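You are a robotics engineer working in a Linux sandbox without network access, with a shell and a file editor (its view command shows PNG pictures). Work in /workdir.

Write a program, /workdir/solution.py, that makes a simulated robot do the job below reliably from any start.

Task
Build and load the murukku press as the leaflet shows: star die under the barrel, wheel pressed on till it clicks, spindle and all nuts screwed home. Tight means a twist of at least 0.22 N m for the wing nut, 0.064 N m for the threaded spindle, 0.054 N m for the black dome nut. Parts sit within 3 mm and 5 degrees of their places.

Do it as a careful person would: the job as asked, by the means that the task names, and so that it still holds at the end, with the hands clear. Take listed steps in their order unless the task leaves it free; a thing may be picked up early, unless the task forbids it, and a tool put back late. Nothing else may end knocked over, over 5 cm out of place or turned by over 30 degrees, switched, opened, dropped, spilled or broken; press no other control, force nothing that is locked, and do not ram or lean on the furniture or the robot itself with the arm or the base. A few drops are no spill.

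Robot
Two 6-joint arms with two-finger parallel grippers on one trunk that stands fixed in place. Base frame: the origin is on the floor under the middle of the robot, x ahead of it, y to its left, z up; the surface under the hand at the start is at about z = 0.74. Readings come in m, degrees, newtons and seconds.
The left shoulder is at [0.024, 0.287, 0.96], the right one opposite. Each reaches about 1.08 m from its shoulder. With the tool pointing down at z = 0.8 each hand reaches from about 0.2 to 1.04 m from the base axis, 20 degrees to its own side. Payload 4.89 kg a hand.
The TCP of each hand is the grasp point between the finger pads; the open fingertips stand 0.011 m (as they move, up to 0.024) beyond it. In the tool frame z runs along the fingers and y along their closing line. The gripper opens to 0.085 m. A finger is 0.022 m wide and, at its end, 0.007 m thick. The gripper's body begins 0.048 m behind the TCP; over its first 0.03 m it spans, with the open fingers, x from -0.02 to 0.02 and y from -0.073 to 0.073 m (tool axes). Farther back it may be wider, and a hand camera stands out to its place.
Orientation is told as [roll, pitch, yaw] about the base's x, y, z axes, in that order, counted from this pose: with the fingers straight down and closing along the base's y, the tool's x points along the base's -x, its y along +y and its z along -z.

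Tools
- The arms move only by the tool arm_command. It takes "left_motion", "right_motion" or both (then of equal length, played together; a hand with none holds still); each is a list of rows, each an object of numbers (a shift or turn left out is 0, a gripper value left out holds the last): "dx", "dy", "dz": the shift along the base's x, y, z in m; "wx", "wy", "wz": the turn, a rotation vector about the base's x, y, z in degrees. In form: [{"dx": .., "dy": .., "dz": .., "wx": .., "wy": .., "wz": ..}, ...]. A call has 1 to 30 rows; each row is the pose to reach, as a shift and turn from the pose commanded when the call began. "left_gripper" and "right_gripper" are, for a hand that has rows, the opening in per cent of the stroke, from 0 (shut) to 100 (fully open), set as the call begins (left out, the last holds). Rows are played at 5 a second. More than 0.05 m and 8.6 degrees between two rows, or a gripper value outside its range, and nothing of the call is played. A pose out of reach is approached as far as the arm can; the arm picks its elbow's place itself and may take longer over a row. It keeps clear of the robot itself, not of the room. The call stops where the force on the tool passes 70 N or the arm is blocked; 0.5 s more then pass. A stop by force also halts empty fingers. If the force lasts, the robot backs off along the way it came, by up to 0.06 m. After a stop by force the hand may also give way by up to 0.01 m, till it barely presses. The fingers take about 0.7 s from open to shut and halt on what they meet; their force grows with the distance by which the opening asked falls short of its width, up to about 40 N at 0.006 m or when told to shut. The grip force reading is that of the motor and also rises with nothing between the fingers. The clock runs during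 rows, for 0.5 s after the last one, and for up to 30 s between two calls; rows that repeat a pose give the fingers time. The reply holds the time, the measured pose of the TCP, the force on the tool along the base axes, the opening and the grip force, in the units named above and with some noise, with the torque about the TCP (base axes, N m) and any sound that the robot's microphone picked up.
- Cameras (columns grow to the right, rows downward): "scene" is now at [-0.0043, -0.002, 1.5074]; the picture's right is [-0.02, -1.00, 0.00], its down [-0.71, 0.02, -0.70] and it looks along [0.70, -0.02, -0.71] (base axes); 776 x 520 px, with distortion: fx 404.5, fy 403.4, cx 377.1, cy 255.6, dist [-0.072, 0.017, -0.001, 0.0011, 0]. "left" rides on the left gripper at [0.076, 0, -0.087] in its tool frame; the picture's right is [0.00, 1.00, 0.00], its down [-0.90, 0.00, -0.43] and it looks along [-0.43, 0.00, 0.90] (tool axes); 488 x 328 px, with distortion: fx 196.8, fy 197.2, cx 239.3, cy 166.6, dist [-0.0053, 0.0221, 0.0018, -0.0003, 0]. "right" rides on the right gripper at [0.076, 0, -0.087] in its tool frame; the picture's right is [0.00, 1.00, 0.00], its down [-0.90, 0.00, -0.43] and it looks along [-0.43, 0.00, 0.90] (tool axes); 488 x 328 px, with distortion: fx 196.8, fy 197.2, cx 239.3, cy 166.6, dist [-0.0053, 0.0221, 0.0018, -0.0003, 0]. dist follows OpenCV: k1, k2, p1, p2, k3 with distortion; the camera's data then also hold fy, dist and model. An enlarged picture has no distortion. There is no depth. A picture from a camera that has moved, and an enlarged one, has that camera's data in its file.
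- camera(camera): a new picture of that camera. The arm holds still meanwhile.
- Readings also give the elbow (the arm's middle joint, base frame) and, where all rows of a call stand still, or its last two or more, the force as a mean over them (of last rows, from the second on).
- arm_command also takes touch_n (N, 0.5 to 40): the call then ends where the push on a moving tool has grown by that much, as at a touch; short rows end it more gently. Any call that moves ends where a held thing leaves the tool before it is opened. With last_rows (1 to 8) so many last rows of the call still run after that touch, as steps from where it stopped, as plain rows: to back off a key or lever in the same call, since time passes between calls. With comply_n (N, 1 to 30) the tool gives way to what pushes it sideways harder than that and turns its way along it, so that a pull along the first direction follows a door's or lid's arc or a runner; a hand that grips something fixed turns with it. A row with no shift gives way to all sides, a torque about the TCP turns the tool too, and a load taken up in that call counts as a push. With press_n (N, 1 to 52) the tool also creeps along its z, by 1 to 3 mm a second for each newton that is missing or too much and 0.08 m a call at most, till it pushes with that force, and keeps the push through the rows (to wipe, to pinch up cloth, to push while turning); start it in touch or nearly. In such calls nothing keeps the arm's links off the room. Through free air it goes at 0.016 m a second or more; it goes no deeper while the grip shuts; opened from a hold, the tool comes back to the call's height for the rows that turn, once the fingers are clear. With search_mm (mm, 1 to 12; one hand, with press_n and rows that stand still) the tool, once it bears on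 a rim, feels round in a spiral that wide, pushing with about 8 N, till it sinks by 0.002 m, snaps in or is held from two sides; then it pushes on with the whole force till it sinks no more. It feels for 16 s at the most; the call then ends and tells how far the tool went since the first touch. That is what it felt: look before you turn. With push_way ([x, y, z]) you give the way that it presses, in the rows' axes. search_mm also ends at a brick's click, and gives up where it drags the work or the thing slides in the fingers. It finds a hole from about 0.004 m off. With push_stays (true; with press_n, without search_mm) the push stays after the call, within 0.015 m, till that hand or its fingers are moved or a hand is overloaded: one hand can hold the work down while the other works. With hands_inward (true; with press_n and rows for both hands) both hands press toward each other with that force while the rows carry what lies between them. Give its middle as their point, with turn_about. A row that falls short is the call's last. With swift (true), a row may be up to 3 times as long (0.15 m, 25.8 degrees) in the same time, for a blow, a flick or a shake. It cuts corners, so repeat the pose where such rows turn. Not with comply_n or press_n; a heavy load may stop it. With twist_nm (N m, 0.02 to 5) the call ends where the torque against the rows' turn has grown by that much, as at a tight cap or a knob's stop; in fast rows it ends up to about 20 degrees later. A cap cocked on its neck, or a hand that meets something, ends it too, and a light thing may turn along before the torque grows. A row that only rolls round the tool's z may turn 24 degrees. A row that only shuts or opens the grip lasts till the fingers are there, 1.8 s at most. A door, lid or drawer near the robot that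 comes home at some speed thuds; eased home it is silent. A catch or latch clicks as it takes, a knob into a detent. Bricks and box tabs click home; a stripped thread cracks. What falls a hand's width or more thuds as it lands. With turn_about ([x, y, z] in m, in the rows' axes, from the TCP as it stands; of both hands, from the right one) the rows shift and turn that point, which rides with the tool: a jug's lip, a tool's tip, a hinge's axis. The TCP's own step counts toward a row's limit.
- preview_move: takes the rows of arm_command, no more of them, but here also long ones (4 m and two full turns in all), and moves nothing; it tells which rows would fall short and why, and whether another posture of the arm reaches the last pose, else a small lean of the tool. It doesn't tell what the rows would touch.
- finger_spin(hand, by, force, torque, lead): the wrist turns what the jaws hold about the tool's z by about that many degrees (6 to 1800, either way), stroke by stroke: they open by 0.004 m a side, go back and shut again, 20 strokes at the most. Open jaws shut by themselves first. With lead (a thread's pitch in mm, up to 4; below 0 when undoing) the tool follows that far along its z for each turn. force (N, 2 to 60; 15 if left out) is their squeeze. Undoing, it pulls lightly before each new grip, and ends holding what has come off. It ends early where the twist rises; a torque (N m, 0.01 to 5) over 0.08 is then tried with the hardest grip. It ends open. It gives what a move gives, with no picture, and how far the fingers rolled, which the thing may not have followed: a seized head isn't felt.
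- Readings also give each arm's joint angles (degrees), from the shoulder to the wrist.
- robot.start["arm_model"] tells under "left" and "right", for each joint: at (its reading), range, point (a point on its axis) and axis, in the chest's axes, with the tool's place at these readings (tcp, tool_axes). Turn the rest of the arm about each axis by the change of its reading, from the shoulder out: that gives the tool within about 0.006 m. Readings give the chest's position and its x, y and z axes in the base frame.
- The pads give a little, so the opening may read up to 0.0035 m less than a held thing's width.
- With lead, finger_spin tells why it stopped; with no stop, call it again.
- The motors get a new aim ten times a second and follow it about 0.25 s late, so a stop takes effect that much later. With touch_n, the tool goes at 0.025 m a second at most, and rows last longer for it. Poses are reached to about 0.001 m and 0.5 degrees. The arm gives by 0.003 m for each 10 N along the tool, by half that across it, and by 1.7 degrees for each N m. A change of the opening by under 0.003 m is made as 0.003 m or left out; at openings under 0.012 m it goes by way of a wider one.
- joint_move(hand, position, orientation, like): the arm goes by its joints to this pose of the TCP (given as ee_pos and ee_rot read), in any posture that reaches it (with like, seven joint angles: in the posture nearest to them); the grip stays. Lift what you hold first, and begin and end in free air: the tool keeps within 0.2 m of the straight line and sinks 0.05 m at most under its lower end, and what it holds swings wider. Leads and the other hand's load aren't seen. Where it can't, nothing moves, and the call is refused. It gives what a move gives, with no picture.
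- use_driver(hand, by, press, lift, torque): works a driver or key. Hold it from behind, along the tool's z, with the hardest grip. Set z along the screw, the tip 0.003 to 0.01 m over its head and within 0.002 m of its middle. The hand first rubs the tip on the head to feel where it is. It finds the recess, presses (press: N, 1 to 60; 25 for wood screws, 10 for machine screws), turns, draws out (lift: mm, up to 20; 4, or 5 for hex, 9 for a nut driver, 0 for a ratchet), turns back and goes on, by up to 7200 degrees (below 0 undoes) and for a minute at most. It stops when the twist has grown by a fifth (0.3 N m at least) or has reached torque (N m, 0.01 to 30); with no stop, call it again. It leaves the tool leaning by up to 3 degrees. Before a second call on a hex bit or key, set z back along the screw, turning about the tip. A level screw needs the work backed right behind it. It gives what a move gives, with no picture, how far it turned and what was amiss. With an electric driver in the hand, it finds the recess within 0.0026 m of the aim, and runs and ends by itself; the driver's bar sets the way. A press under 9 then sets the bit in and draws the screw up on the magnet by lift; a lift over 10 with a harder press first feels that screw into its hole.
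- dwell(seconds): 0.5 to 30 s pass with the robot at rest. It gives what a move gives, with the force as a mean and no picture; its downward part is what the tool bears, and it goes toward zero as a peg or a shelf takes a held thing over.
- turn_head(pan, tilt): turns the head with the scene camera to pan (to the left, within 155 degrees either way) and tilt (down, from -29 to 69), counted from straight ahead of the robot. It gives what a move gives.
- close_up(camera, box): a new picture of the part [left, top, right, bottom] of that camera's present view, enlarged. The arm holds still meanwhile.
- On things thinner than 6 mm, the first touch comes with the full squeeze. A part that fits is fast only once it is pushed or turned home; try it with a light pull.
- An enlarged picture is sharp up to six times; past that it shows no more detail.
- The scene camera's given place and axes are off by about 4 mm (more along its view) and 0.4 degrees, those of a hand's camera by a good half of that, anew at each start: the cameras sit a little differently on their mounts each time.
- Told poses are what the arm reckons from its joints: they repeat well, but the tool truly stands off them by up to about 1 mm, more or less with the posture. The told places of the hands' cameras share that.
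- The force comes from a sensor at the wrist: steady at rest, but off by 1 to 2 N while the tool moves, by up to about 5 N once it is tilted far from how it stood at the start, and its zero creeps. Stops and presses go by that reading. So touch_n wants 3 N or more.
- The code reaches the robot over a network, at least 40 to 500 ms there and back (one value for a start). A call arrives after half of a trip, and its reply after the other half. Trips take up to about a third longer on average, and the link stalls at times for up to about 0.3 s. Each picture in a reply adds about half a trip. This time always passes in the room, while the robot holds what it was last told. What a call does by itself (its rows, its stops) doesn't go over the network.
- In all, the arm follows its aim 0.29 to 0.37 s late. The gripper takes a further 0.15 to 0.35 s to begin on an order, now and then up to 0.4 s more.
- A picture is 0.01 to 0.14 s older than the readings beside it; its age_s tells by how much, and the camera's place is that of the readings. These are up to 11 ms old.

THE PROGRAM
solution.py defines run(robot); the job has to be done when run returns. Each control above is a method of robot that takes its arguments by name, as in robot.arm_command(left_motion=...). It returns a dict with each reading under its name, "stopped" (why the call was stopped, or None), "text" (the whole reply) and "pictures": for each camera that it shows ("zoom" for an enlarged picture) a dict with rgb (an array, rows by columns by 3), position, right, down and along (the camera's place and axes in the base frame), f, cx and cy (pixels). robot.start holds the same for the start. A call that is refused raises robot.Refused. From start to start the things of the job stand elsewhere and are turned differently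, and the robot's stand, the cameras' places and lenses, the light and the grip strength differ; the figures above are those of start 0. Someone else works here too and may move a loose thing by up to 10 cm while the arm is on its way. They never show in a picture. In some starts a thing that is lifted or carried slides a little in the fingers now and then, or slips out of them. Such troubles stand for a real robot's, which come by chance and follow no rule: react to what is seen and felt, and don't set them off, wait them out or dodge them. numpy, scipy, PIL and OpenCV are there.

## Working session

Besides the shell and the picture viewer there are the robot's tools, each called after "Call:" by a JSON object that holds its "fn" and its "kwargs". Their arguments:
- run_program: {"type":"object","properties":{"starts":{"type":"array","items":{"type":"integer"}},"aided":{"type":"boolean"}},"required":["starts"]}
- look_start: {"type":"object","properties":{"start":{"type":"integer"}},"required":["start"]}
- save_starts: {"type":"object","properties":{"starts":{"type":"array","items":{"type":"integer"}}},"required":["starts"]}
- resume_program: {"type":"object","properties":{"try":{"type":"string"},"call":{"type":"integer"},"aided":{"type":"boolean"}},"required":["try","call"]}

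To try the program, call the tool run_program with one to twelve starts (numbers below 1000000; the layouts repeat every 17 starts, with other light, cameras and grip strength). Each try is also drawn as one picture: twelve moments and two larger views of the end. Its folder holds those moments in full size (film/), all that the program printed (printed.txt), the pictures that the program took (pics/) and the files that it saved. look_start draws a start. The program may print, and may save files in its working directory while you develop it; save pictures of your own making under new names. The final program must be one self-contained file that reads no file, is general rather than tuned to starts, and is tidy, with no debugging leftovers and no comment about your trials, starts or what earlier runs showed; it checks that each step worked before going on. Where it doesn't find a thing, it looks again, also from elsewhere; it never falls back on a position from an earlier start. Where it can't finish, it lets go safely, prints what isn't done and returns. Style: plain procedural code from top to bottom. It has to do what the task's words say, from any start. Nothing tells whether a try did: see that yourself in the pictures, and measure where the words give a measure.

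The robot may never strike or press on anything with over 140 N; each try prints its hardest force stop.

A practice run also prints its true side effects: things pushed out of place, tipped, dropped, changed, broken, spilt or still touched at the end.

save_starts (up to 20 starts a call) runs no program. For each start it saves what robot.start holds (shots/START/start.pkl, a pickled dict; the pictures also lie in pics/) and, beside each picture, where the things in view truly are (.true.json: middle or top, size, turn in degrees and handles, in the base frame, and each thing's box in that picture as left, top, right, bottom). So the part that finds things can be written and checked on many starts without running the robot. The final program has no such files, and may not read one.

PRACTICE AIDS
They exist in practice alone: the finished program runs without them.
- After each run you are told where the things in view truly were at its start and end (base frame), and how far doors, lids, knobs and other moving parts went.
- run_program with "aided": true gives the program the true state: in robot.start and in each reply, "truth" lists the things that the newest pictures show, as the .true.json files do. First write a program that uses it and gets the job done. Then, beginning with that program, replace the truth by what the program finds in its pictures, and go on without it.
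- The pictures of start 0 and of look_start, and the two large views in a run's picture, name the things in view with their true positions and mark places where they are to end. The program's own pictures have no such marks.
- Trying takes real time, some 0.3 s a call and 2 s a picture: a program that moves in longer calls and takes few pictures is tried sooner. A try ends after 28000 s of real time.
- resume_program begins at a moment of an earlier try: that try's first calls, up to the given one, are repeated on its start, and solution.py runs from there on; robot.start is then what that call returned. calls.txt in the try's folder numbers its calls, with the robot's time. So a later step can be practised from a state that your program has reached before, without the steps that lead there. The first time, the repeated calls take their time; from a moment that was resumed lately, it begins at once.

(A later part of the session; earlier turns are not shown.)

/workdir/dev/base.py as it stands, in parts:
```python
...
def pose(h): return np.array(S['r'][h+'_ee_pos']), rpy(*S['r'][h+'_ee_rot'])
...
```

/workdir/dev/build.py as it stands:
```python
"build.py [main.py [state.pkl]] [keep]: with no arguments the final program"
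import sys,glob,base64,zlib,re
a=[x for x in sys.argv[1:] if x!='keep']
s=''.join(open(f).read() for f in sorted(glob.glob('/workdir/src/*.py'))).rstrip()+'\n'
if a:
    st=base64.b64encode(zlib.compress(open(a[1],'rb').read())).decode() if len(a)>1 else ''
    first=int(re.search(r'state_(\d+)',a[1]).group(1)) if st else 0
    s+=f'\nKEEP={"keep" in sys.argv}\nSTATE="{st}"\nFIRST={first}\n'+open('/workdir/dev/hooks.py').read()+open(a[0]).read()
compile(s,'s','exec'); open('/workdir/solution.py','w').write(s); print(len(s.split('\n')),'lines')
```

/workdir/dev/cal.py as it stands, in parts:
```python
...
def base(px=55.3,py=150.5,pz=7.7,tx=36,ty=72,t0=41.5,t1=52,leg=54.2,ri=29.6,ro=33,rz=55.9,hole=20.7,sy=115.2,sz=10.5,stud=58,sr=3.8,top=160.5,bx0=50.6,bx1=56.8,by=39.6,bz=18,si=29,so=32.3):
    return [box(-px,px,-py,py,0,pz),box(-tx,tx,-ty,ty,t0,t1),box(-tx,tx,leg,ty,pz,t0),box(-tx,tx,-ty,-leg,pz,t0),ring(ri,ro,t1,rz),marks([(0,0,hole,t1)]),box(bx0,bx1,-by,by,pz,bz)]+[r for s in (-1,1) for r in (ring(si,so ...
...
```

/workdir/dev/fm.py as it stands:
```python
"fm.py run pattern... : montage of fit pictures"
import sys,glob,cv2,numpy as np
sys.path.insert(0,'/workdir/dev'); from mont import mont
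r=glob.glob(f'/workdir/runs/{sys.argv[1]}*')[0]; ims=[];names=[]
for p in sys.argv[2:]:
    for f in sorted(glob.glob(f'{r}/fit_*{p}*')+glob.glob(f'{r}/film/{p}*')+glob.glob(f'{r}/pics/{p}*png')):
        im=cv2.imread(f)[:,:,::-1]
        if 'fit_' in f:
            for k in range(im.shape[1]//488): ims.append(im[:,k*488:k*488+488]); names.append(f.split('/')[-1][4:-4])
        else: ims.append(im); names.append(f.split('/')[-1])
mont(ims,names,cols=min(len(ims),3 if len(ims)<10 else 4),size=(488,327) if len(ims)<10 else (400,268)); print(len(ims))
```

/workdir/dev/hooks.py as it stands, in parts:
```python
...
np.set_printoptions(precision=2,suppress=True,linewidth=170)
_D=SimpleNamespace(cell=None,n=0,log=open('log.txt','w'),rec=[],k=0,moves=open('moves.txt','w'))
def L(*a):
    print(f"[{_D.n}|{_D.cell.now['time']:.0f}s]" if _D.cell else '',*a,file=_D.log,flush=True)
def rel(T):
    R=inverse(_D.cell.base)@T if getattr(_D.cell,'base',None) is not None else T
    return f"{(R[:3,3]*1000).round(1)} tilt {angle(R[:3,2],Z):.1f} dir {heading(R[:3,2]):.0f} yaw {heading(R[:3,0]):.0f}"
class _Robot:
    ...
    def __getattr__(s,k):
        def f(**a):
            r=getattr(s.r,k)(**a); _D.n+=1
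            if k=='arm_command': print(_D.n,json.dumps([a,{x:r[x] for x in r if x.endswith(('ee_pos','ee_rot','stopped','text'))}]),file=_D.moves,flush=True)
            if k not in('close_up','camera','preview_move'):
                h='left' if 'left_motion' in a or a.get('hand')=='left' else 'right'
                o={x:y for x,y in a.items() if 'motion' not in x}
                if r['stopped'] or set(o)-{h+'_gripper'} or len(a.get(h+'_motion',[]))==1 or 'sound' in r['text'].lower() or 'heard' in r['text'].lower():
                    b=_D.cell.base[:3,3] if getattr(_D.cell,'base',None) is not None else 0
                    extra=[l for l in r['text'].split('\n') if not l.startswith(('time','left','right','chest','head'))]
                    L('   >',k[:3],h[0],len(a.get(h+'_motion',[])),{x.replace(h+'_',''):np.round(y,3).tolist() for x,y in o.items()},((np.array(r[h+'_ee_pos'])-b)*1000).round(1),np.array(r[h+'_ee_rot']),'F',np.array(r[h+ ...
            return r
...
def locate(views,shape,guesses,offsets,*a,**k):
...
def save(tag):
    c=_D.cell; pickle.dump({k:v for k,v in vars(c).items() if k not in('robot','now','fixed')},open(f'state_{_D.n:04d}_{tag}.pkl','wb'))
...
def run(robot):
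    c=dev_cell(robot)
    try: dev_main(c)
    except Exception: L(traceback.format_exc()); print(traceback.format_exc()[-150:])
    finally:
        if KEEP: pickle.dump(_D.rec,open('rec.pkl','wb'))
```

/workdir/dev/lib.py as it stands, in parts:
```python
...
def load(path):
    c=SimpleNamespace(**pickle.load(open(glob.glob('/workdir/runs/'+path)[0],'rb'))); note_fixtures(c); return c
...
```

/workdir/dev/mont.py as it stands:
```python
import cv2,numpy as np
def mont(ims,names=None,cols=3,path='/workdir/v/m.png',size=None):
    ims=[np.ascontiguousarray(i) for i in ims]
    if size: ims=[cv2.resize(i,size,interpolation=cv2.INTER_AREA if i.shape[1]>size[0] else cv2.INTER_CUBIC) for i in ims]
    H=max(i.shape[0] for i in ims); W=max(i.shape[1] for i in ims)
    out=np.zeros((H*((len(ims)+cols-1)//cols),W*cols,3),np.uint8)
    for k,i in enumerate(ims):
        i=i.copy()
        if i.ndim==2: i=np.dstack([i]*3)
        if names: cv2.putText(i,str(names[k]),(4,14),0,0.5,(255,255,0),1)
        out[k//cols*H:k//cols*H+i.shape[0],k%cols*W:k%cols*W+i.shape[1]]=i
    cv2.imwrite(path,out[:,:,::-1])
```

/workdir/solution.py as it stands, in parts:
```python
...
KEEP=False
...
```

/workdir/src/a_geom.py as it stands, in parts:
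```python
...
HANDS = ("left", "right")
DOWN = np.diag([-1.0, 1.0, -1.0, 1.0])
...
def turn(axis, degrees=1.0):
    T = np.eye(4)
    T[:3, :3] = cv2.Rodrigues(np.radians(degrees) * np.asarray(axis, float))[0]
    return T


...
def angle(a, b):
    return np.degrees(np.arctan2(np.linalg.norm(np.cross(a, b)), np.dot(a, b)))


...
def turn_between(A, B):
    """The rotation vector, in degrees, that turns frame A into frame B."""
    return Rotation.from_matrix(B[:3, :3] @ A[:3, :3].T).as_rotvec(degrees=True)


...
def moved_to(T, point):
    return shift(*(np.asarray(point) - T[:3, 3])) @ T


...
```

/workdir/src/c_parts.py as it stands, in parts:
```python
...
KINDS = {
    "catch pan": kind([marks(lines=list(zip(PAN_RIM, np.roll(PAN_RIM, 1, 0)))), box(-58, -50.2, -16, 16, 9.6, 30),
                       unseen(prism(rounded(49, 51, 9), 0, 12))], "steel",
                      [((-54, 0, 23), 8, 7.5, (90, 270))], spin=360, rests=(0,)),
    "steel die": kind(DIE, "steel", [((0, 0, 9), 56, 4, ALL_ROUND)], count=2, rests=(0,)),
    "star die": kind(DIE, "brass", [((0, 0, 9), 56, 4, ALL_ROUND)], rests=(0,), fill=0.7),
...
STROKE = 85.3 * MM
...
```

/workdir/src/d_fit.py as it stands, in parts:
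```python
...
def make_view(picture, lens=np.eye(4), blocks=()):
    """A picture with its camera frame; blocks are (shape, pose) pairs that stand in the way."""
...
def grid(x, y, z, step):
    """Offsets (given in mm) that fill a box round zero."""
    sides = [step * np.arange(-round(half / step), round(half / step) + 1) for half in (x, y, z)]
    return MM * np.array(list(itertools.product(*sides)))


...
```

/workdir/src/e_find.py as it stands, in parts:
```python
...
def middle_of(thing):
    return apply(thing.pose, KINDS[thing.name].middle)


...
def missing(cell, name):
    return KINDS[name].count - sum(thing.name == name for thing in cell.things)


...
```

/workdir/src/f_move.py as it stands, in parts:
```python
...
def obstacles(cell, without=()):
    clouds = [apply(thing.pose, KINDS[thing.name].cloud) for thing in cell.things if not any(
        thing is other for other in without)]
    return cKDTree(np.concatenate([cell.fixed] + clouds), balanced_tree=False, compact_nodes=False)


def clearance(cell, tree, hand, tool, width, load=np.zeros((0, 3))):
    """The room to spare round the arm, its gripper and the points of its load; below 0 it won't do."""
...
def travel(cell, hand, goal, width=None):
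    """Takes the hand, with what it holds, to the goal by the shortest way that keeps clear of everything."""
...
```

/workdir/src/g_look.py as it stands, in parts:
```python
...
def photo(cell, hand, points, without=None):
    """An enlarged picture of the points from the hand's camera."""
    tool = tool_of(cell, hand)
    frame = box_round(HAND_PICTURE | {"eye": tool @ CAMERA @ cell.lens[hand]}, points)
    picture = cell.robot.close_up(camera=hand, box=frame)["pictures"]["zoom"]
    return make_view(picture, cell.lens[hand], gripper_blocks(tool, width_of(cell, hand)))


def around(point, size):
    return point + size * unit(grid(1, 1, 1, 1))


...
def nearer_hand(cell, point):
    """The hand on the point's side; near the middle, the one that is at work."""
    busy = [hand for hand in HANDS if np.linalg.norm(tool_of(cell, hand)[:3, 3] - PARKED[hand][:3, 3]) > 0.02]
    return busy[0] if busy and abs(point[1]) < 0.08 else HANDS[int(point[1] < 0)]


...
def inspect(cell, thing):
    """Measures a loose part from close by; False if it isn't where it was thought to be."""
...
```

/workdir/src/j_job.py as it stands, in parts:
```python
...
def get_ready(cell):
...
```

View /workdir/v/m.png

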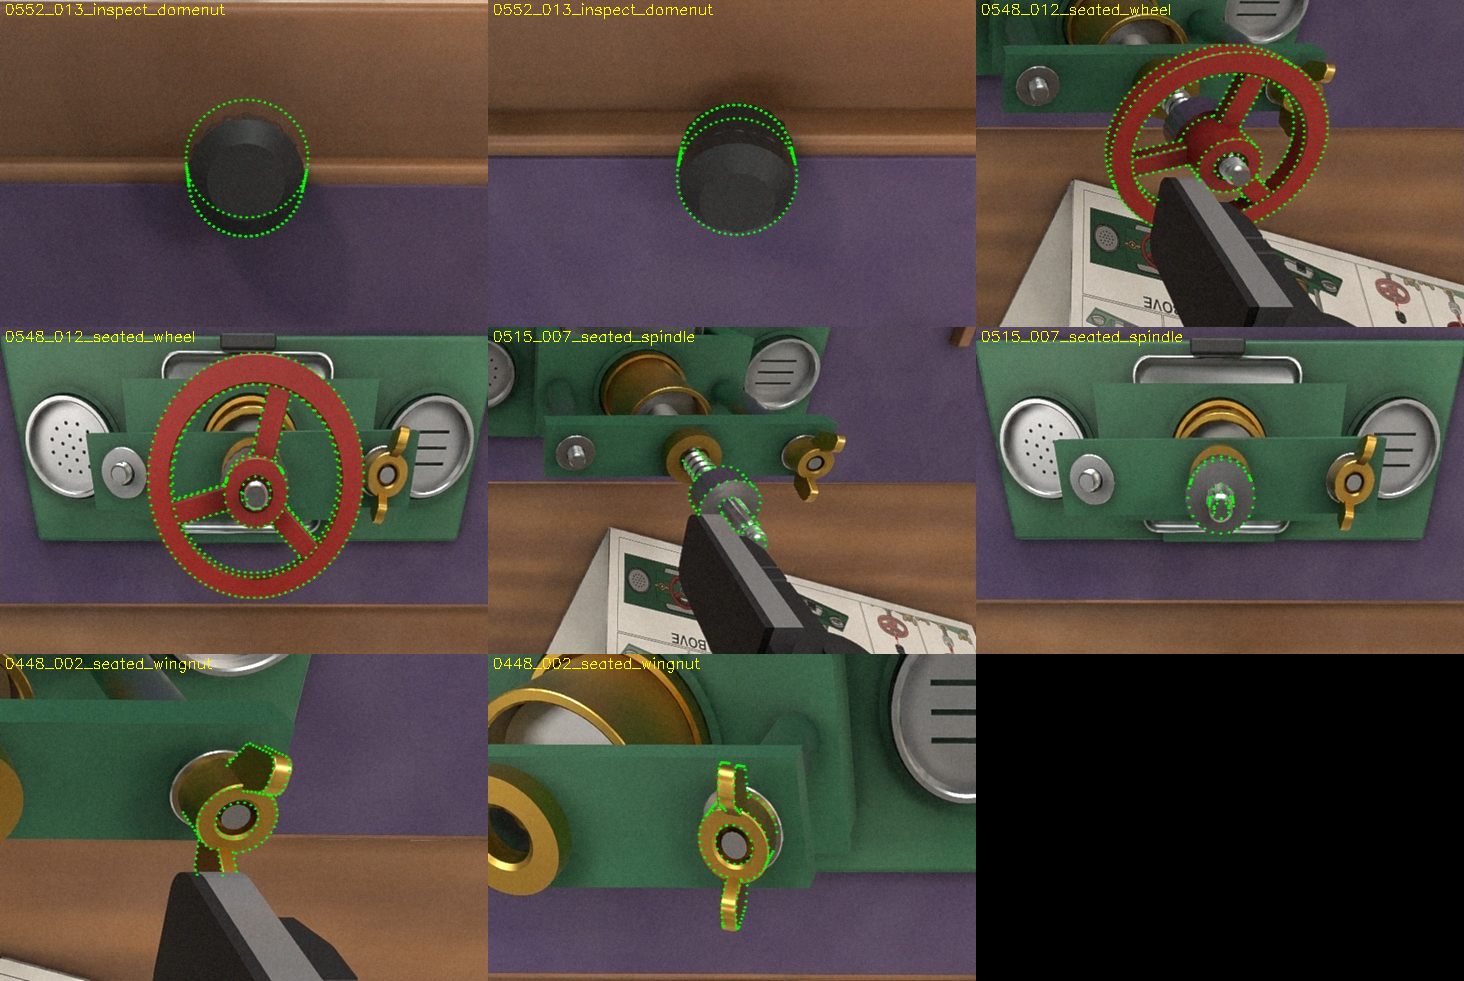

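```bash
cd /workdir && python3 - <<'EOF'
p='/workdir/dev/hooks.py'; s=open(p).read()
s=s.replace("r=getattr(s.r,k)(**a); _D.n+=1\n","r=getattr(s.r,k)(**a); _D.n+=1\n            if r.get('truth'): _D.truth[_D.n]=r['truth']\n")
s=s.replace("rec=[],k=0,","rec=[],k=0,truth={},")
s=s.replace("        if KEEP: pickle.dump(_D.rec,open('rec.pkl','wb'))","        if KEEP: pickle.dump(_D.rec,open('rec.pkl','wb'))\n        if _D.truth: pickle.dump(_D.truth,open('truth.pkl','wb'))")
open(p,'w').write(s)
EOF
cat > dev/c2.py <<'EOF'
def dev_main(cell):
    get_ready(cell)
    for t in cell.things: L(t.name,rel(t.pose))
    print('missing',[(n,missing(cell,n)) for n in KINDS if missing(cell,n)])
    save('ready')
    for t in sorted(cell.things,key=lambda t:t.pose[1,3]):
        if t.name in('washer','bridge') or (t.name=='sleeve' and t.pose[1,3]<cell.base[1,3]-0.24): continue
        try:
            if not inspect(cell,t): print('bad',t.name)
            if t.name=='dome nut':
                h=nearer_hand(cell,t.pose[:3,3]); m=middle_of(t); vs=[]
                for lean in (-25,25,45):
                    tool=turn(Y,-lean)@DOWN; tool=moved_to(tool,m-0.07*tool[:3,2])
                    if clearance(cell,obstacles(cell),h,tool,STROKE)>0.005:
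                        travel(cell,h,tool); vs.append(photo(cell,h,around(m,0.022)))
                if vs: locate(vs,KINDS[t.name].shape,[t.pose],grid(3,3,3,1))
        except Trouble as e: print('T',t.name,e)
    save('seen')
EOF
python3 dev/build.py dev/c2.py keep
```

```text
1533 lines
```

Call:
{"fn": "run_program", "kwargs": {"starts": [6,9,11,12,13,14,15,16], "aided": true}}

```text
start 6: the program ran to its end; ended at 146 s after 92 calls; force stops 0; side effects: none; picture: runs/024_start6/film.png
truly, at the start (base frame, m): catch pan middle [0.714, 0.341, 0.767], turned 113.0 degrees; brass star die middle [0.946, 0.16, 0.758], turned 89.0 degrees; spare steel die middle [0.651, -0.05, 0.758], turned -136.0 degrees; spare steel die middle [0.706, -0.478, 0.758], turned -96.0 degrees; brass barrel middle [0.938, 0.376, 0.783], turned 35.0 degrees; dough log middle [0.877, 0.259, 0.77], turned 89.0 degrees; piston middle [0.873, 0.152, 0.77], turned -7.0 degrees; green bridge bar middle [0.815, 0.245, 0.773], turned -90.0 degrees; pillar sleeve middle [0.915, -0.26, 0.794], turned -90.0 degrees; thick washer middle [0.835, -0.26, 0.763], turned -90.0 degrees; pillar sleeve middle [0.915, -0.315, 0.794], turned -90.0 degrees; thick washer middle [0.835, -0.315, 0.763], turned -90.0 degrees; wing nut middle [0.749, -0.006, 0.76], turned -43.0 degrees; wing nut middle [0.69, -0.17, 0.76], turned 172.0 degrees; threaded spindle middle [0.949, -0.459, 0.763], turned 101.0 degrees; red hand wheel middle [0.694, -0.36, 0.761], turned -100.0 degrees
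truly, at the end (base frame, m): catch pan middle [0.714, 0.341, 0.767], turned 113.0 degrees; brass star die middle [0.946, 0.16, 0.758], turned 89.0 degrees; spare steel die middle [0.651, -0.05, 0.758], turned -136.0 degrees; spare steel die middle [0.706, -0.478, 0.758], turned -96.0 degrees; brass barrel middle [0.938, 0.376, 0.783], turned 35.0 degrees; dough log middle [0.877, 0.259, 0.77], turned 89.0 degrees; piston middle [0.873, 0.152, 0.77], turned -7.0 degrees; green bridge bar middle [0.815, 0.245, 0.773], turned -90.0 degrees; pillar sleeve middle [0.915, -0.26, 0.794], turned -90.0 degrees; thick washer middle [0.835, -0.26, 0.763], turned -90.0 degrees; pillar sleeve middle [0.915, -0.315, 0.794], turned -90.0 degrees; wing nut middle [0.749, -0.006, 0.76], turned -43.0 degrees; wing nut middle [0.69, -0.17, 0.76], turned 172.0 degrees; threaded spindle middle [0.949, -0.459, 0.763], turned 101.0 degrees; red hand wheel middle [0.694, -0.36, 0.761], turned -100.0 degrees; black dome nut middle [0.63, -0.477, 0.76], turned -71.0 degrees
missing []
bad dome nut

start 9: the program ran to its end; ended at 141 s after 82 calls; force stops 0; side effects: none; picture: runs/024_start9/film.png
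truly, at the start (base frame, m): catch pan middle [0.54, 0.452, 0.767], turned 117.0 degrees; brass star die middle [0.583, 0.068, 0.758], turned -136.0 degrees; spare steel die middle [0.482, 0.044, 0.758], turned 32.0 degrees; spare steel die middle [0.524, -0.386, 0.756], turned 26.0 degrees; brass barrel middle [0.541, 0.308, 0.783], turned 136.0 degrees; dough log middle [0.792, 0.355, 0.77], turned -108.0 degrees; piston middle [0.711, 0.496, 0.765], turned 15.0 degrees; green bridge bar middle [0.665, 0.345, 0.773], turned -90.0 degrees; pillar sleeve middle [0.765, -0.16, 0.794], turned -90.0 degrees; thick washer middle [0.685, -0.16, 0.763], turned -90.0 degrees; pillar sleeve middle [0.765, -0.215, 0.794], turned -90.0 degrees; thick washer middle [0.685, -0.215, 0.763], turned -90.0 degrees; wing nut middle [0.795, -0.005, 0.76], turned -178.0 degrees; wing nut middle [0.701, -0.31, 0.76], turned 121.0 degrees; threaded spindle middle [0.784, -0.281, 0.763], turned -22.0 degrees; red hand wheel middle [0.49, -0.135, 0.761], turned 144.0 degrees
truly, at the end (base frame, m): catch pan middle [0.54, 0.452, 0.767], turned 117.0 degrees; brass star die middle [0.583, 0.068, 0.758], turned -136.0 degrees; spare steel die middle [0.482, 0.044, 0.758], turned 32.0 degrees; spare steel die middle [0.524, -0.386, 0.756], turned 26.0 degrees; brass barrel middle [0.541, 0.308, 0.783], turned 136.0 degrees; dough log middle [0.792, 0.355, 0.77], turned -108.0 degrees; piston middle [0.711, 0.496, 0.765], turned 15.0 degrees; green bridge bar middle [0.665, 0.345, 0.773], turned -90.0 degrees; pillar sleeve middle [0.765, -0.16, 0.794], turned -90.0 degrees; thick washer middle [0.685, -0.16, 0.763], turned -90.0 degrees; pillar sleeve middle [0.765, -0.215, 0.794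], turned -90.0 degrees; thick washer middle [0.685, -0.215, 0.763], turned -90.0 degrees; wing nut middle [0.795, -0.005, 0.76], turned -178.0 degrees; wing nut middle [0.701, -0.31, 0.76], turned 121.0 degrees; threaded spindle middle [0.784, -0.281, 0.763], turned -22.0 degrees; red hand wheel middle [0.49, -0.135, 0.761], turned 144.0 degrees
missing [('dome nut', 1)]

start 11: the program ran to its end; ended at 142 s after 82 calls; force stops 0; side effects: none; picture: runs/024_start11/film.png
truly, at the start (base frame, m): catch pan middle [0.521, 0.413, 0.767], turned 159.0 degrees; brass star die middle [0.53, 0.3, 0.758], turned -90.0 degrees; spare steel die middle [0.508, -0.017, 0.758], turned 155.0 degrees; spare steel die middle [0.568, -0.108, 0.758], turned -97.0 degrees; brass barrel middle [0.658, 0.472, 0.783], turned 54.0 degrees; dough log middle [0.719, 0.359, 0.77], turned 95.0 degrees; piston middle [0.531, 0.133, 0.77], turned 145.0 degrees; green bridge bar middle [0.665, 0.345, 0.773], turned -90.0 degrees; pillar sleeve middle [0.765, -0.16, 0.794], turned -90.0 degrees; thick washer middle [0.685, -0.16, 0.763], turned -90.0 degrees; pillar sleeve middle [0.765, -0.215, 0.794], turned -90.0 degrees; thick washer middle [0.685, -0.215, 0.763], turned -90.0 degrees; wing nut middle [0.734, -0.229, 0.76], turned 82.0 degrees; wing nut middle [0.519, -0.252, 0.76], turned 22.0 degrees; threaded spindle middle [0.814, -0.253, 0.76], turned 11.0 degrees; red hand wheel middle [0.635, -0.358, 0.761], turned -107.0 degrees
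truly, at the end (base frame, m): catch pan middle [0.521, 0.413, 0.767], turned 159.0 degrees; brass star die middle [0.53, 0.3, 0.758], turned -90.0 degrees; spare steel die middle [0.508, -0.017, 0.758], turned 155.0 degrees; spare steel die middle [0.568, -0.108, 0.758], turned -97.0 degrees; brass barrel middle [0.658, 0.472, 0.783], turned 54.0 degrees; dough log middle [0.719, 0.359, 0.77], turned 95.0 degrees; piston middle [0.531, 0.133, 0.77], turned 145.0 degrees; green bridge bar middle [0.665, 0.345, 0.773], turned -90.0 degrees; pillar sleeve middle [0.765, -0.16, 0.794], turned -90.0 degrees; thick washer middle [0.685, -0.16, 0.763], turned -90.0 degrees; pillar sleeve middle [0.765, -0.215, 0.794], turned -90.0 degrees; thick washer middle [0.685, -0.215, 0.763], turned -90.0 degrees; wing nut middle [0.734, -0.229, 0.76], turned 82.0 degrees; wing nut middle [0.519, -0.252, 0.76], turned 22.0 degrees; threaded spindle middle [0.814, -0.253, 0.76], turned 11.0 degrees; red hand wheel middle [0.635, -0.358, 0.761], turned -107.0 degrees
missing [('dome nut', 1)]
bad star die

start 12: the program ran to its end; ended at 168 s after 92 calls; force stops 0; side effects: none; picture: runs/024_start12/film.png
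truly, at the start (base frame, m): catch pan middle [0.614, 0.369, 0.767], turned -166.0 degrees; brass star die middle [0.593, 0.054, 0.758], turned -101.0 degrees; spare steel die middle [0.623, 0.243, 0.758], turned -100.0 degrees; spare steel die middle [0.915, -0.439, 0.755], turned 25.0 degrees; brass barrel middle [0.888, 0.302, 0.783], turned -110.0 degrees; dough log middle [0.894, 0.472, 0.76], turned -1.0 degrees; piston middle [0.882, 0.207, 0.77], turned -11.0 degrees; green bridge bar middle [0.765, 0.295, 0.773], turned -90.0 degrees; pillar sleeve middle [0.865, -0.21, 0.794], turned -90.0 degrees; thick washer middle [0.785, -0.21, 0.763], turned -90.0 degrees; pillar sleeve middle [0.865, -0.265, 0.794], turned -90.0 degrees; thick washer middle [0.785, -0.265, 0.763], turned -90.0 degrees; wing nut middle [0.588, -0.041, 0.76], turned -68.0 degrees; wing nut middle [0.929, -0.176, 0.749], turned 153.0 degrees; threaded spindle middle [0.731, -0.401, 0.763], turned 157.0 degrees; red hand wheel middle [0.61, -0.198, 0.761], turned -171.0 degrees
truly, at the end (base frame, m): catch pan middle [0.614, 0.369, 0.767], turned -166.0 degrees; brass star die middle [0.593, 0.054, 0.758], turned -101.0 degrees; spare steel die middle [0.623, 0.243, 0.758], turned -100.0 degrees; spare steel die middle [0.915, -0.439, 0.755], turned 25.0 degrees; brass barrel middle [0.888, 0.302, 0.783], turned -110.0 degrees; dough log middle [0.894, 0.472, 0.76], turned -1.0 degrees; piston middle [0.882, 0.207, 0.77], turned -11.0 degrees; green bridge bar middle [0.765, 0.295, 0.773], turned -90.0 degrees; pillar sleeve middle [0.865, -0.21, 0.794], turned -90.0 degrees; thick washer middle [0.785, -0.21, 0.763], turned -90.0 degrees; pillar sleeve middle [0.865, -0.265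, 0.794], turned -90.0 degrees; thick washer middle [0.785, -0.265, 0.763], turned -90.0 degrees; wing nut middle [0.588, -0.041, 0.76], turned -68.0 degrees; wing nut middle [0.929, -0.176, 0.749], turned 153.0 degrees; threaded spindle middle [0.731, -0.401, 0.763], turned 157.0 degrees; red hand wheel middle [0.61, -0.198, 0.761], turned -171.0 degrees
missing []
bad steel die
bad wing nut

start 13: the program ran to its end; ended at 166 s after 90 calls; force stops 0; side effects: none; picture: runs/024_start13/film.png
truly, at the start (base frame, m): catch pan middle [0.657, 0.427, 0.767], turned -96.0 degrees; brass star die middle [0.59, 0.202, 0.758], turned 30.0 degrees; spare steel die middle [0.572, 0.018, 0.757], turned 47.0 degrees; spare steel die middle [0.653, -0.309, 0.758], turned -173.0 degrees; brass barrel middle [0.866, 0.331, 0.783], turned -178.0 degrees; dough log middle [0.708, 0.306, 0.77], turned -151.0 degrees; piston middle [0.665, 0.092, 0.77], turned 140.0 degrees; green bridge bar middle [0.765, 0.345, 0.773], turned -90.0 degrees; pillar sleeve middle [0.865, -0.16, 0.794], turned -90.0 degrees; thick washer middle [0.785, -0.16, 0.763], turned -90.0 degrees; pillar sleeve middle [0.865, -0.215, 0.794], turned -90.0 degrees; thick washer middle [0.785, -0.215, 0.763], turned -90.0 degrees; wing nut middle [0.568, -0.378, 0.748], turned 115.0 degrees; wing nut middle [0.641, -0.207, 0.76], turned 175.0 degrees; threaded spindle middle [0.904, -0.302, 0.763], turned -117.0 degrees; red hand wheel middle [0.765, -0.387, 0.759], turned -125.0 degrees
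truly, at the end (base frame, m): catch pan middle [0.657, 0.427, 0.767], turned -96.0 degrees; brass star die middle [0.59, 0.202, 0.758], turned 30.0 degrees; spare steel die middle [0.572, 0.018, 0.757], turned 47.0 degrees; spare steel die middle [0.653, -0.309, 0.758], turned -173.0 degrees; brass barrel middle [0.866, 0.331, 0.783], turned -178.0 degrees; dough log middle [0.708, 0.306, 0.77], turned -151.0 degrees; piston middle [0.665, 0.092, 0.77], turned 140.0 degrees; green bridge bar middle [0.765, 0.345, 0.773], turned -90.0 degrees; pillar sleeve middle [0.865, -0.16, 0.794], turned -90.0 degrees; thick washer middle [0.785, -0.16, 0.763], turned -90.0 degrees; pillar sleeve middle [0.865, -0.215, 0.794], turned -90.0 degrees; thick washer middle [0.785, -0.215, 0.763], turned -90.0 degrees; wing nut middle [0.568, -0.378, 0.748], turned 115.0 degrees; wing nut middle [0.641, -0.207, 0.76], turned 175.0 degrees; threaded spindle middle [0.904, -0.302, 0.763], turned -117.0 degrees; red hand wheel middle [0.765, -0.387, 0.759], turned -125.0 degrees
missing []

start 14: the program ran to its end; ended at 148 s after 86 calls; force stops 0; side effects: none; picture: runs/024_start14/film.png
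truly, at the start (base frame, m): catch pan middle [0.576, -0.031, 0.767], turned -140.0 degrees; brass star die middle [0.527, 0.301, 0.758], turned -65.0 degrees; spare steel die middle [0.586, -0.233, 0.758], turned -147.0 degrees; spare steel die middle [0.56, -0.459, 0.758], turned -32.0 degrees; brass barrel middle [0.788, 0.193, 0.783], turned -60.0 degrees; dough log middle [0.645, 0.139, 0.77], turned -19.0 degrees; piston middle [0.606, 0.302, 0.77], turned 150.0 degrees; green bridge bar middle [0.715, 0.195, 0.773], turned -90.0 degrees; pillar sleeve middle [0.815, -0.31, 0.794], turned -90.0 degrees; thick washer middle [0.735, -0.31, 0.763], turned -90.0 degrees; pillar sleeve middle [0.815, -0.365, 0.794], turned -90.0 degrees; thick washer middle [0.735, -0.365, 0.763], turned -90.0 degrees; wing nut middle [0.534, -0.142, 0.76], turned -120.0 degrees; wing nut middle [0.658, -0.154, 0.76], turned 116.0 degrees; threaded spindle middle [0.773, -0.405, 0.763], turned -109.0 degrees; red hand wheel middle [0.535, -0.34, 0.761], turned -164.0 degrees
truly, at the end (base frame, m): catch pan middle [0.576, -0.031, 0.767], turned -140.0 degrees; brass star die middle [0.527, 0.301, 0.758], turned -65.0 degrees; spare steel die middle [0.586, -0.233, 0.758], turned -147.0 degrees; spare steel die middle [0.56, -0.459, 0.758], turned -32.0 degrees; brass barrel middle [0.788, 0.193, 0.783], turned -60.0 degrees; dough log middle [0.645, 0.139, 0.77], turned -19.0 degrees; piston middle [0.606, 0.302, 0.77], turned 150.0 degrees; green bridge bar middle [0.715, 0.195, 0.773], turned -90.0 degrees; pillar sleeve middle [0.815, -0.31, 0.794], turned -90.0 degrees; thick washer middle [0.735, -0.31, 0.763], turned -90.0 degrees; pillar sleeve middle [0.815,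 -0.365, 0.794], turned -90.0 degrees; thick washer middle [0.735, -0.365, 0.763], turned -90.0 degrees; wing nut middle [0.534, -0.142, 0.76], turned -120.0 degrees; wing nut middle [0.658, -0.154, 0.76], turned 116.0 degrees; threaded spindle middle [0.773, -0.405, 0.763], turned -109.0 degrees; red hand wheel middle [0.535, -0.34, 0.761], turned -164.0 degrees
missing []

start 15: the program ran to its end; ended at 158 s after 86 calls; force stops 0; side effects: none; picture: runs/024_start15/film.png
truly, at the start (base frame, m): catch pan middle [0.538, 0.505, 0.767], turned -1.0 degrees; brass star die middle [0.504, 0.31, 0.758], turned -32.0 degrees; spare steel die middle [0.516, 0.207, 0.758], turned 85.0 degrees; spare steel die middle [0.586, 0.042, 0.758], turned 102.0 degrees; brass barrel middle [0.583, 0.399, 0.783], turned -130.0 degrees; dough log middle [0.804, 0.241, 0.77], turned -93.0 degrees; piston middle [0.749, 0.418, 0.77], turned 112.0 degrees; green bridge bar middle [0.665, 0.395, 0.773], turned -90.0 degrees; pillar sleeve middle [0.765, -0.11, 0.794], turned -90.0 degrees; thick washer middle [0.685, -0.11, 0.763], turned -90.0 degrees; pillar sleeve middle [0.765, -0.165, 0.794], turned -90.0 degrees; thick washer middle [0.685, -0.165, 0.763], turned -90.0 degrees; wing nut middle [0.717, -0.223, 0.76], turned 29.0 degrees; wing nut middle [0.495, -0.112, 0.76], turned 32.0 degrees; threaded spindle middle [0.814, 0.041, 0.76], turned 0.0 degrees; red hand wheel middle [0.609, -0.197, 0.761], turned -4.0 degrees
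truly, at the end (base frame, m): catch pan middle [0.538, 0.505, 0.767], turned -1.0 degrees; brass star die middle [0.504, 0.31, 0.758], turned -32.0 degrees; spare steel die middle [0.516, 0.207, 0.758], turned 85.0 degrees; spare steel die middle [0.586, 0.042, 0.758], turned 102.0 degrees; brass barrel middle [0.583, 0.399, 0.783], turned -130.0 degrees; dough log middle [0.804, 0.241, 0.77], turned -93.0 degrees; piston middle [0.749, 0.418, 0.77], turned 112.0 degrees; green bridge bar middle [0.665, 0.395, 0.773], turned -90.0 degrees; pillar sleeve middle [0.765, -0.11, 0.794], turned -90.0 degrees; thick washer middle [0.685, -0.11, 0.763], turned -90.0 degrees; pillar sleeve middle [0.765, -0.165, 0.794], turned -90.0 degrees; thick washer middle [0.685, -0.165, 0.763], turned -90.0 degrees; wing nut middle [0.717, -0.223, 0.76], turned 29.0 degrees; wing nut middle [0.495, -0.112, 0.76], turned 32.0 degrees; threaded spindle middle [0.814, 0.041, 0.76], turned 0.0 degrees; red hand wheel middle [0.609, -0.197, 0.761], turned -4.0 degrees
missing [('star die', 1)]
bad dome nut
bad barrel

start 16: the program ran to its end; ended at 170 s after 90 calls; force stops 0; side effects: none; picture: runs/024_start16/film.png
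truly, at the start (base frame, m): catch pan middle [0.653, 0.391, 0.767], turned -174.0 degrees; brass star die middle [0.699, 0.031, 0.758], turned -85.0 degrees; spare steel die middle [0.674, 0.199, 0.758], turned 71.0 degrees; spare steel die middle [0.972, -0.391, 0.756], turned 66.0 degrees; brass barrel middle [0.903, 0.291, 0.783], turned -61.0 degrees; dough log middle [0.904, 0.429, 0.77], turned 170.0 degrees; piston middle [0.822, 0.418, 0.77], turned 58.0 degrees; green bridge bar middle [0.815, 0.295, 0.773], turned -90.0 degrees; pillar sleeve middle [0.915, -0.21, 0.794], turned -90.0 degrees; thick washer middle [0.835, -0.21, 0.763], turned -90.0 degrees; pillar sleeve middle [0.915, -0.265, 0.794], turned -90.0 degrees; thick washer middle [0.835, -0.265, 0.763], turned -90.0 degrees; wing nut middle [0.961, -0.05, 0.76], turned -172.0 degrees; wing nut middle [0.638, -0.268, 0.76], turned -89.0 degrees; threaded spindle middle [0.717, -0.423, 0.758], turned -1.0 degrees; red hand wheel middle [0.734, -0.283, 0.761], turned -33.0 degrees
truly, at the end (base frame, m): catch pan middle [0.653, 0.391, 0.767], turned -174.0 degrees; brass star die middle [0.699, 0.031, 0.758], turned -85.0 degrees; spare steel die middle [0.674, 0.199, 0.758], turned 71.0 degrees; spare steel die middle [0.972, -0.391, 0.756], turned 66.0 degrees; brass barrel middle [0.903, 0.291, 0.783], turned -61.0 degrees; dough log middle [0.904, 0.429, 0.77], turned 170.0 degrees; piston middle [0.822, 0.418, 0.77], turned 58.0 degrees; green bridge bar middle [0.815, 0.295, 0.773], turned -90.0 degrees; pillar sleeve middle [0.915, -0.21, 0.794], turned -90.0 degrees; thick washer middle [0.835, -0.21, 0.763], turned -90.0 degrees; pillar sleeve middle [0.915, -0.265, 0.794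], turned -90.0 degrees; thick washer middle [0.835, -0.265, 0.763], turned -90.0 degrees; wing nut middle [0.961, -0.05, 0.76], turned -172.0 degrees; wing nut middle [0.638, -0.268, 0.76], turned -89.0 degrees; threaded spindle middle [0.717, -0.423, 0.758], turned -1.0 degrees; red hand wheel middle [0.734, -0.283, 0.761], turned -33.0 degrees
missing []
bad dome nut
bad star die
```

```bash
cd /workdir
cat >> dev/lib.py <<'EOF'
TN={'catch pan':'catch pan','brass star die':'star die','spare steel die':'steel die','brass barrel':'barrel','dough log':'dough','piston':'piston','green bridge bar':'bridge','pillar sleeve':'sleeve','thick washer':'washer','wing nut':'wing nut','threaded spindle':'spindle','red hand wheel':'wheel','black dome nut':'dome nut'}
def truths(run):
    out=[]
    for n,T in pickle.load(open(f'/workdir/runs/{run}/truth.pkl','rb')).items():
        for t in (T['things'] if isinstance(T,dict) else T):
            if t['name'] in TN and not any(np.linalg.norm(np.array(t['middle'])-o[1])<0.004 for o in out): out.append((TN[t['name']],np.array(t['middle']),t))
    return out
def rec(run): return pickle.load(open(f'/workdir/runs/{run}/rec.pkl','rb'))
def reviews(vs): return [make_view({'rgb':v['rgb'],'f':v['f'],'cx':v['centre'][0],'cy':v['centre'][1],'position':v['eye'][:3,3],'right':v['eye'][:3,0],'down':v['eye'][:3,1],'along':v['eye'][:3,2]},blocks=v['blocks']) for v in vs]
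NEW=(6,9,11,12,13,14,15,16)
EOF
python3 - <<'EOF'
exec(open('dev/lib.py').read())
for s in NEW:
    T=truths(f'024_start{s}'); c=load(f'024_start{s}/state*seen.pkl'); out=[]
    if s==6: print(T[0][2])
    for t in c.things:
        m=middle_of(t); b=min(T,key=lambda o:np.linalg.norm(o[1]-m)); e=(m-b[1])*1000
        if b[0]!=t.name or np.linalg.norm(e)>3: out.append(f'{t.name}~{b[0]} {e.round(0)} tilt {angle(t.pose[:3,2],Z):.0f}')
    print(s,'; '.join(out),[ (np.round((o[1]-c.base[:3,3])*1000),o[2].get('size')) for o in T if o[0]=='dome nut'])
ims=[];names=[]
for s in NEW:
    for r in rec(f'024_start{s}'):
        if r[1]=='dome nut':
            for v in r[2][-2:]: ims.append((255*(v['rgb']/255.)**0.5).astype(np.uint8)); names.append(f'{s} {r[0]}')
mont(ims,names,cols=6,size=(270,181)); print(len(ims))
EOF
```

```text
Traceback (most recent call last):
  File "<stdin>", line 3, in <module>
  File "<string>", line 60, in truths
KeyError: 'middle'
```

View /workdir/v/m.png

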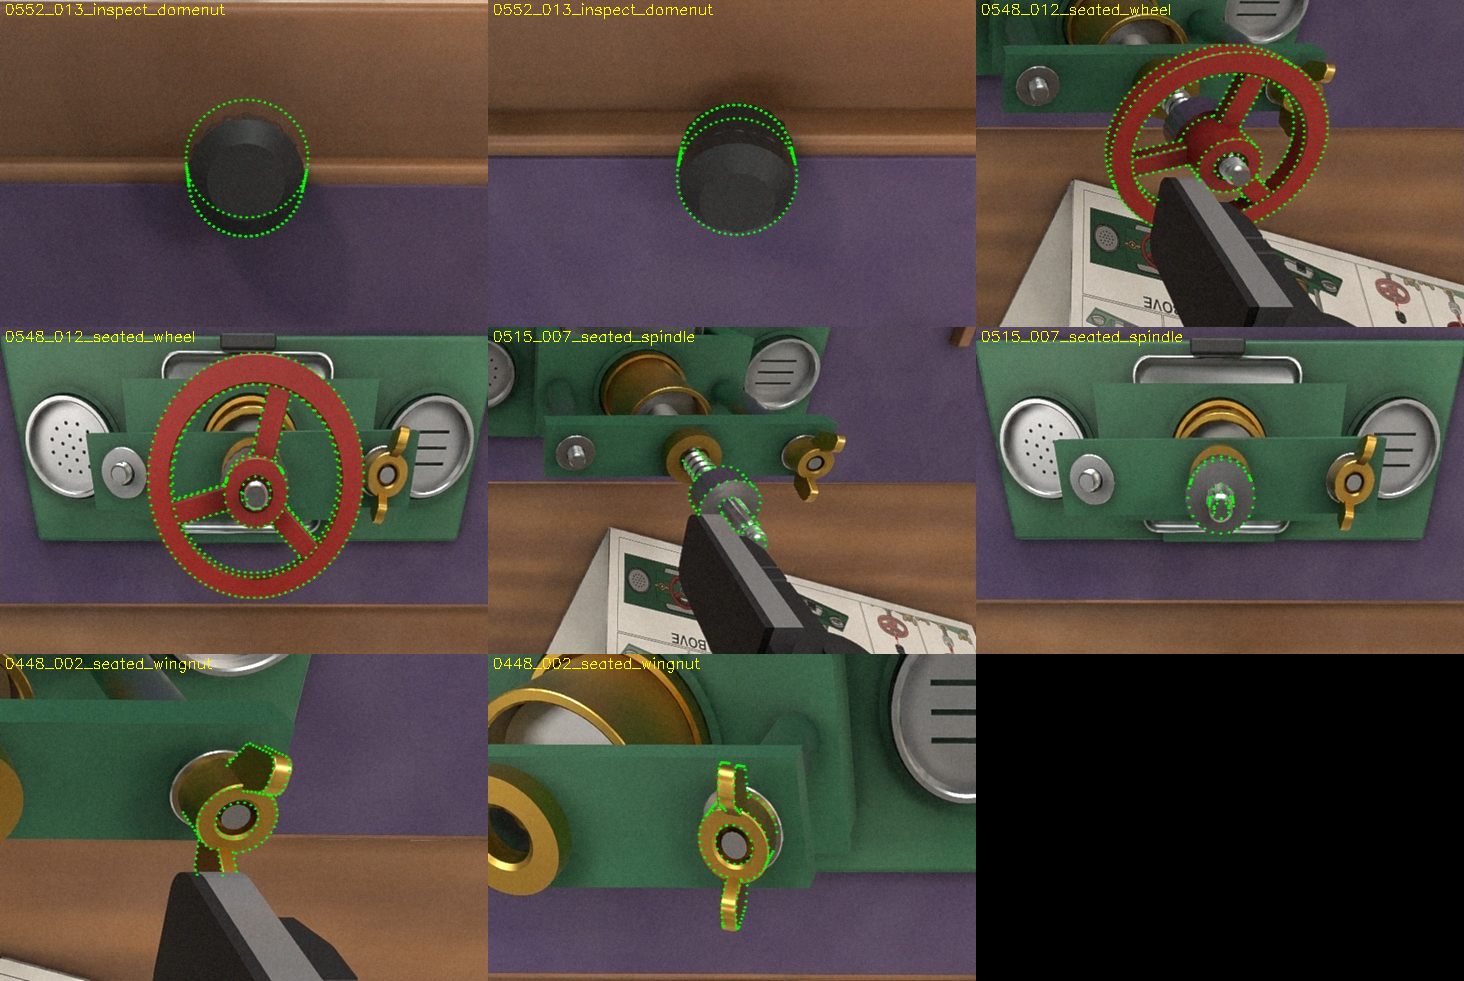

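```bash
cd /workdir && python3 - <<'EOF'
import pickle
T=pickle.load(open('runs/024_start6/truth.pkl','rb')); k=list(T)[20]; t=T[k]; print(type(t), (t['things'] if isinstance(t,dict) else t)[:2])
EOF
```

```text
<class 'list'> [{'name': 'catch pan', 'centre': [0.714, 0.341, 0.767], 'size': [0.104, 0.108, 0.03], 'yaw': 113.0, 'tilt': 0, 'foot_top_z': [0.752, 0.782]}, {'name': 'brass star die', 'centre': [0.946, 0.16, 0.758], 'size': [0.056, 0.056, 0.012], 'yaw': 89.0, 'tilt': 0, 'foot_top_z': [0.752, 0.764]}]
```

```bash
cd /workdir && sed -i "s/t\['middle'\]/t['centre']/g" dev/lib.py && python3 - <<'EOF'
exec(open('dev/lib.py').read())
for s in NEW:
    T=truths(f'024_start{s}'); c=load(f'024_start{s}/state*seen.pkl'); out=[]
    for t in c.things:
        m=middle_of(t); b=min(T,key=lambda o:np.linalg.norm(o[1]-m)); e=(m-b[1])*1000
        if b[0]!=t.name or np.linalg.norm(e)>3: out.append(f'{t.name}~{b[0]} {e.round(0)} tilt {angle(t.pose[:3,2],Z):.0f}/{b[2]["tilt"]}')
    print(s,'; '.join(out),[ (np.round((o[1]-c.base[:3,3])*1000),o[2].get('size'),o[2]['tilt']) for o in T if o[0]=='dome nut'],'base z',c.base[2,3].round(4))
ims=[];names=[]
for s in NEW:
    for r in rec(f'024_start{s}'):
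        if r[1]=='dome nut':
            for v in r[2][-2:]: ims.append((255*(v['rgb']/255.)**0.5).astype(np.uint8)); names.append(f'{s} {r[0]}')
mont(ims,names,cols=6,size=(270,181)); print(len(ims))
EOF
```

```text
6 dome nut~steel die [-76.   1.   1.] tilt 1/0 [] base z 0.7515
9  [] base z 0.7518
11 sleeve~sleeve [ 0.  0. -4.] tilt 0/0; sleeve~sleeve [-0. -1. -6.] tilt 0/0; bridge~bridge [ 3.  1. -5.] tilt 0/0; washer~washer [ 2. -2. -7.] tilt 0/0; washer~washer [ 2. -2. -6.] tilt 0/0; catch pan~catch pan [ 1.  2. -2.] tilt 1/0; star die~star die [ 2.  2. -6.] tilt 2/0; spindle~spindle [-1. -2. -3.] tilt 70/71 [] base z 0.748
12 sleeve~sleeve [ 1.  0. -4.] tilt 0/0; washer~washer [ 3. -0. -4.] tilt 0/0; washer~washer [ 3. -1. -4.] tilt 0/0; dome nut~wing nut [101.  22.   2.] tilt 0/90; wing nut~wing nut [-1.  0.  3.] tilt 90/89 [] base z 0.75
13 dome nut~steel die [101. -50.   4.] tilt 0/26 [] base z 0.7512
14 dome nut~sleeve [ 41.  33. -36.] tilt 177/0 [] base z 0.7513
15 barrel~star die [ 0. -6. 27.] tilt 5/0; dome nut~wheel [-109. -146.  -13.] tilt 1/0 [] base z 0.7527
16 dome nut~washer [ 32. -79.  -6.] tilt 179/0 [] base z 0.7509
22
```

View /workdir/v/m.png

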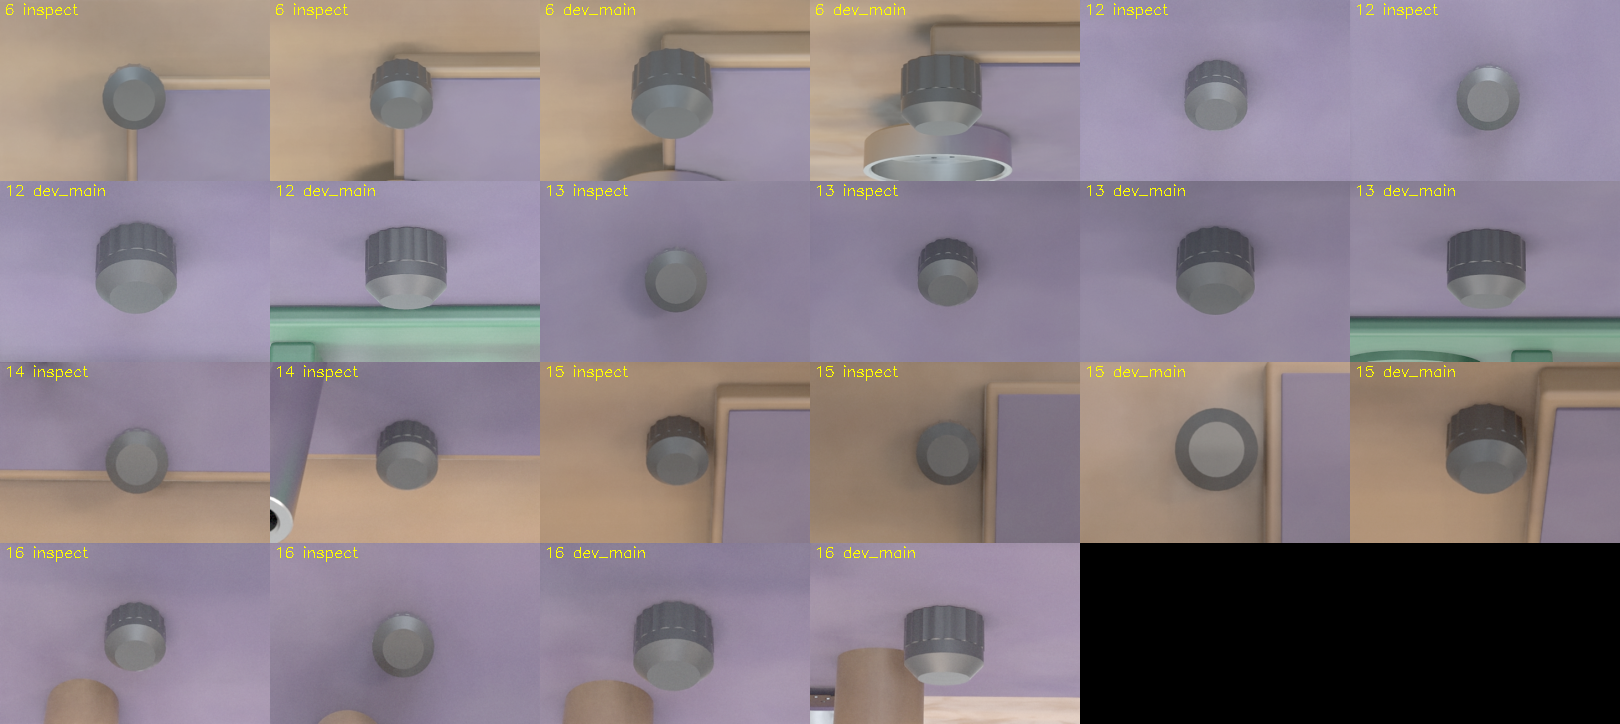

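```bash
cd /workdir && python3 - <<'EOF'
exec(open('dev/lib.py').read())
for s in NEW:
    c=load(f'024_start{s}/state*seen.pkl'); R=rec(f'024_start{s}')
    print(s,[(np.round(c.lens[h][:3,3]*1000,1),turn_between(np.eye(4),c.lens[h]).round(2)) for h in HANDS],[round(r[5],2) for r in R if r[0] in('calibrate','get_ready')],[np.round(r[4][:3,3]*1000,1) for r in R if r[0]=='get_ready'])
EOF
python3 dev/fm.py 024_start11 calibrate get_ready
```

```text
6 [(array([-1.2,  0.2,  1.3]), array([-0.04,  0.14,  0.13])), (array([-1.2,  0.1,  0.2]), array([0.03, 0.11, 0.13]))] [np.float64(0.95), np.float64(0.96), np.float64(0.71), np.float64(0.63)] [array([854.7, -50. , 751.7]), array([855.3, -49.9, 751.5])]
9 [(array([ 0.1,  1.5, -3.3]), array([-0.08,  0.01,  0.06])), (array([-0.7, -1.8,  4.5]), array([ 0.03, -0.13, -0.08]))] [np.float64(0.95), np.float64(0.96), np.float64(0.69), np.float64(0.67)] [array([704.8,  50.2, 750.9]), array([704.8,  50.1, 751.8])]
11 [(array([-0.3,  1.4,  0.8]), array([ 0.  , -0.02,  0.04])), (array([ 0.3, -0.7, -1.8]), array([-0.06,  0.07,  0.07]))] [np.float64(0.9), np.float64(0.9), np.float64(0.53), np.float64(0.42)] [array([708.1,  50.9, 745.4]), array([707.6,  51.5, 748. ])]
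12 [(array([1.7, 1.4, 1.7]), array([-0.07, -0.02, -0.06])), (array([ 0.2, -0.4, -0.9]), array([0.04, 0.03, 0.2 ]))] [np.float64(0.97), np.float64(0.98), np.float64(0.63), np.float64(0.59)] [array([807. ,  -0.1, 747.4]), array([805.7,   0.2, 750. ])]
13 [(array([-1.1, -2.2,  0.4]), array([-0.01,  0.07,  0.05])), (array([-0.6,  1.9, -4.1]), array([-0.05, -0.03,  0.  ]))] [np.float64(0.95), np.float64(0.94), np.float64(0.7), np.float64(0.69)] [array([804.2,  50.3, 751.5]), array([805.1,  50.5, 751.2])]
14 [(array([0.1, 1. , 2.1]), array([ 0.04, -0.02,  0.12])), (array([3.3, 1.8, 0.5]), array([-0.02, -0.04, -0.13]))] [np.float64(0.94), np.float64(0.93), np.float64(0.66), np.float64(0.56)] [array([757.6, -99. , 749.1]), array([756.1, -99.1, 751.3])]
15 [(array([-0.2,  0.3,  0.8]), array([0.03, 0.07, 0.  ])), (array([ 0.2,  1.7, -0.9]), array([-0.02, -0.02, -0.06]))] [np.float64(0.93), np.float64(0.93), np.float64(0.63), np.float64(0.58)] [array([706.8, 100.3, 751.3]), array([705.6, 100.1, 752.7])]
16 [(array([ 3.9, -2.3, -4.3]), array([-0.07,  0.07,  0.04])), (array([-0.6, -1.3, -1.6]), array([-0.03, -0.1 , -0.23]))] [np.float64(0.97), np.float64(0.95), np.float64(0.69), np.float64(0.6)] [array([854.9,   0.3, 750.2]), array([854.8,   0.4, 750.9])]
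10
```

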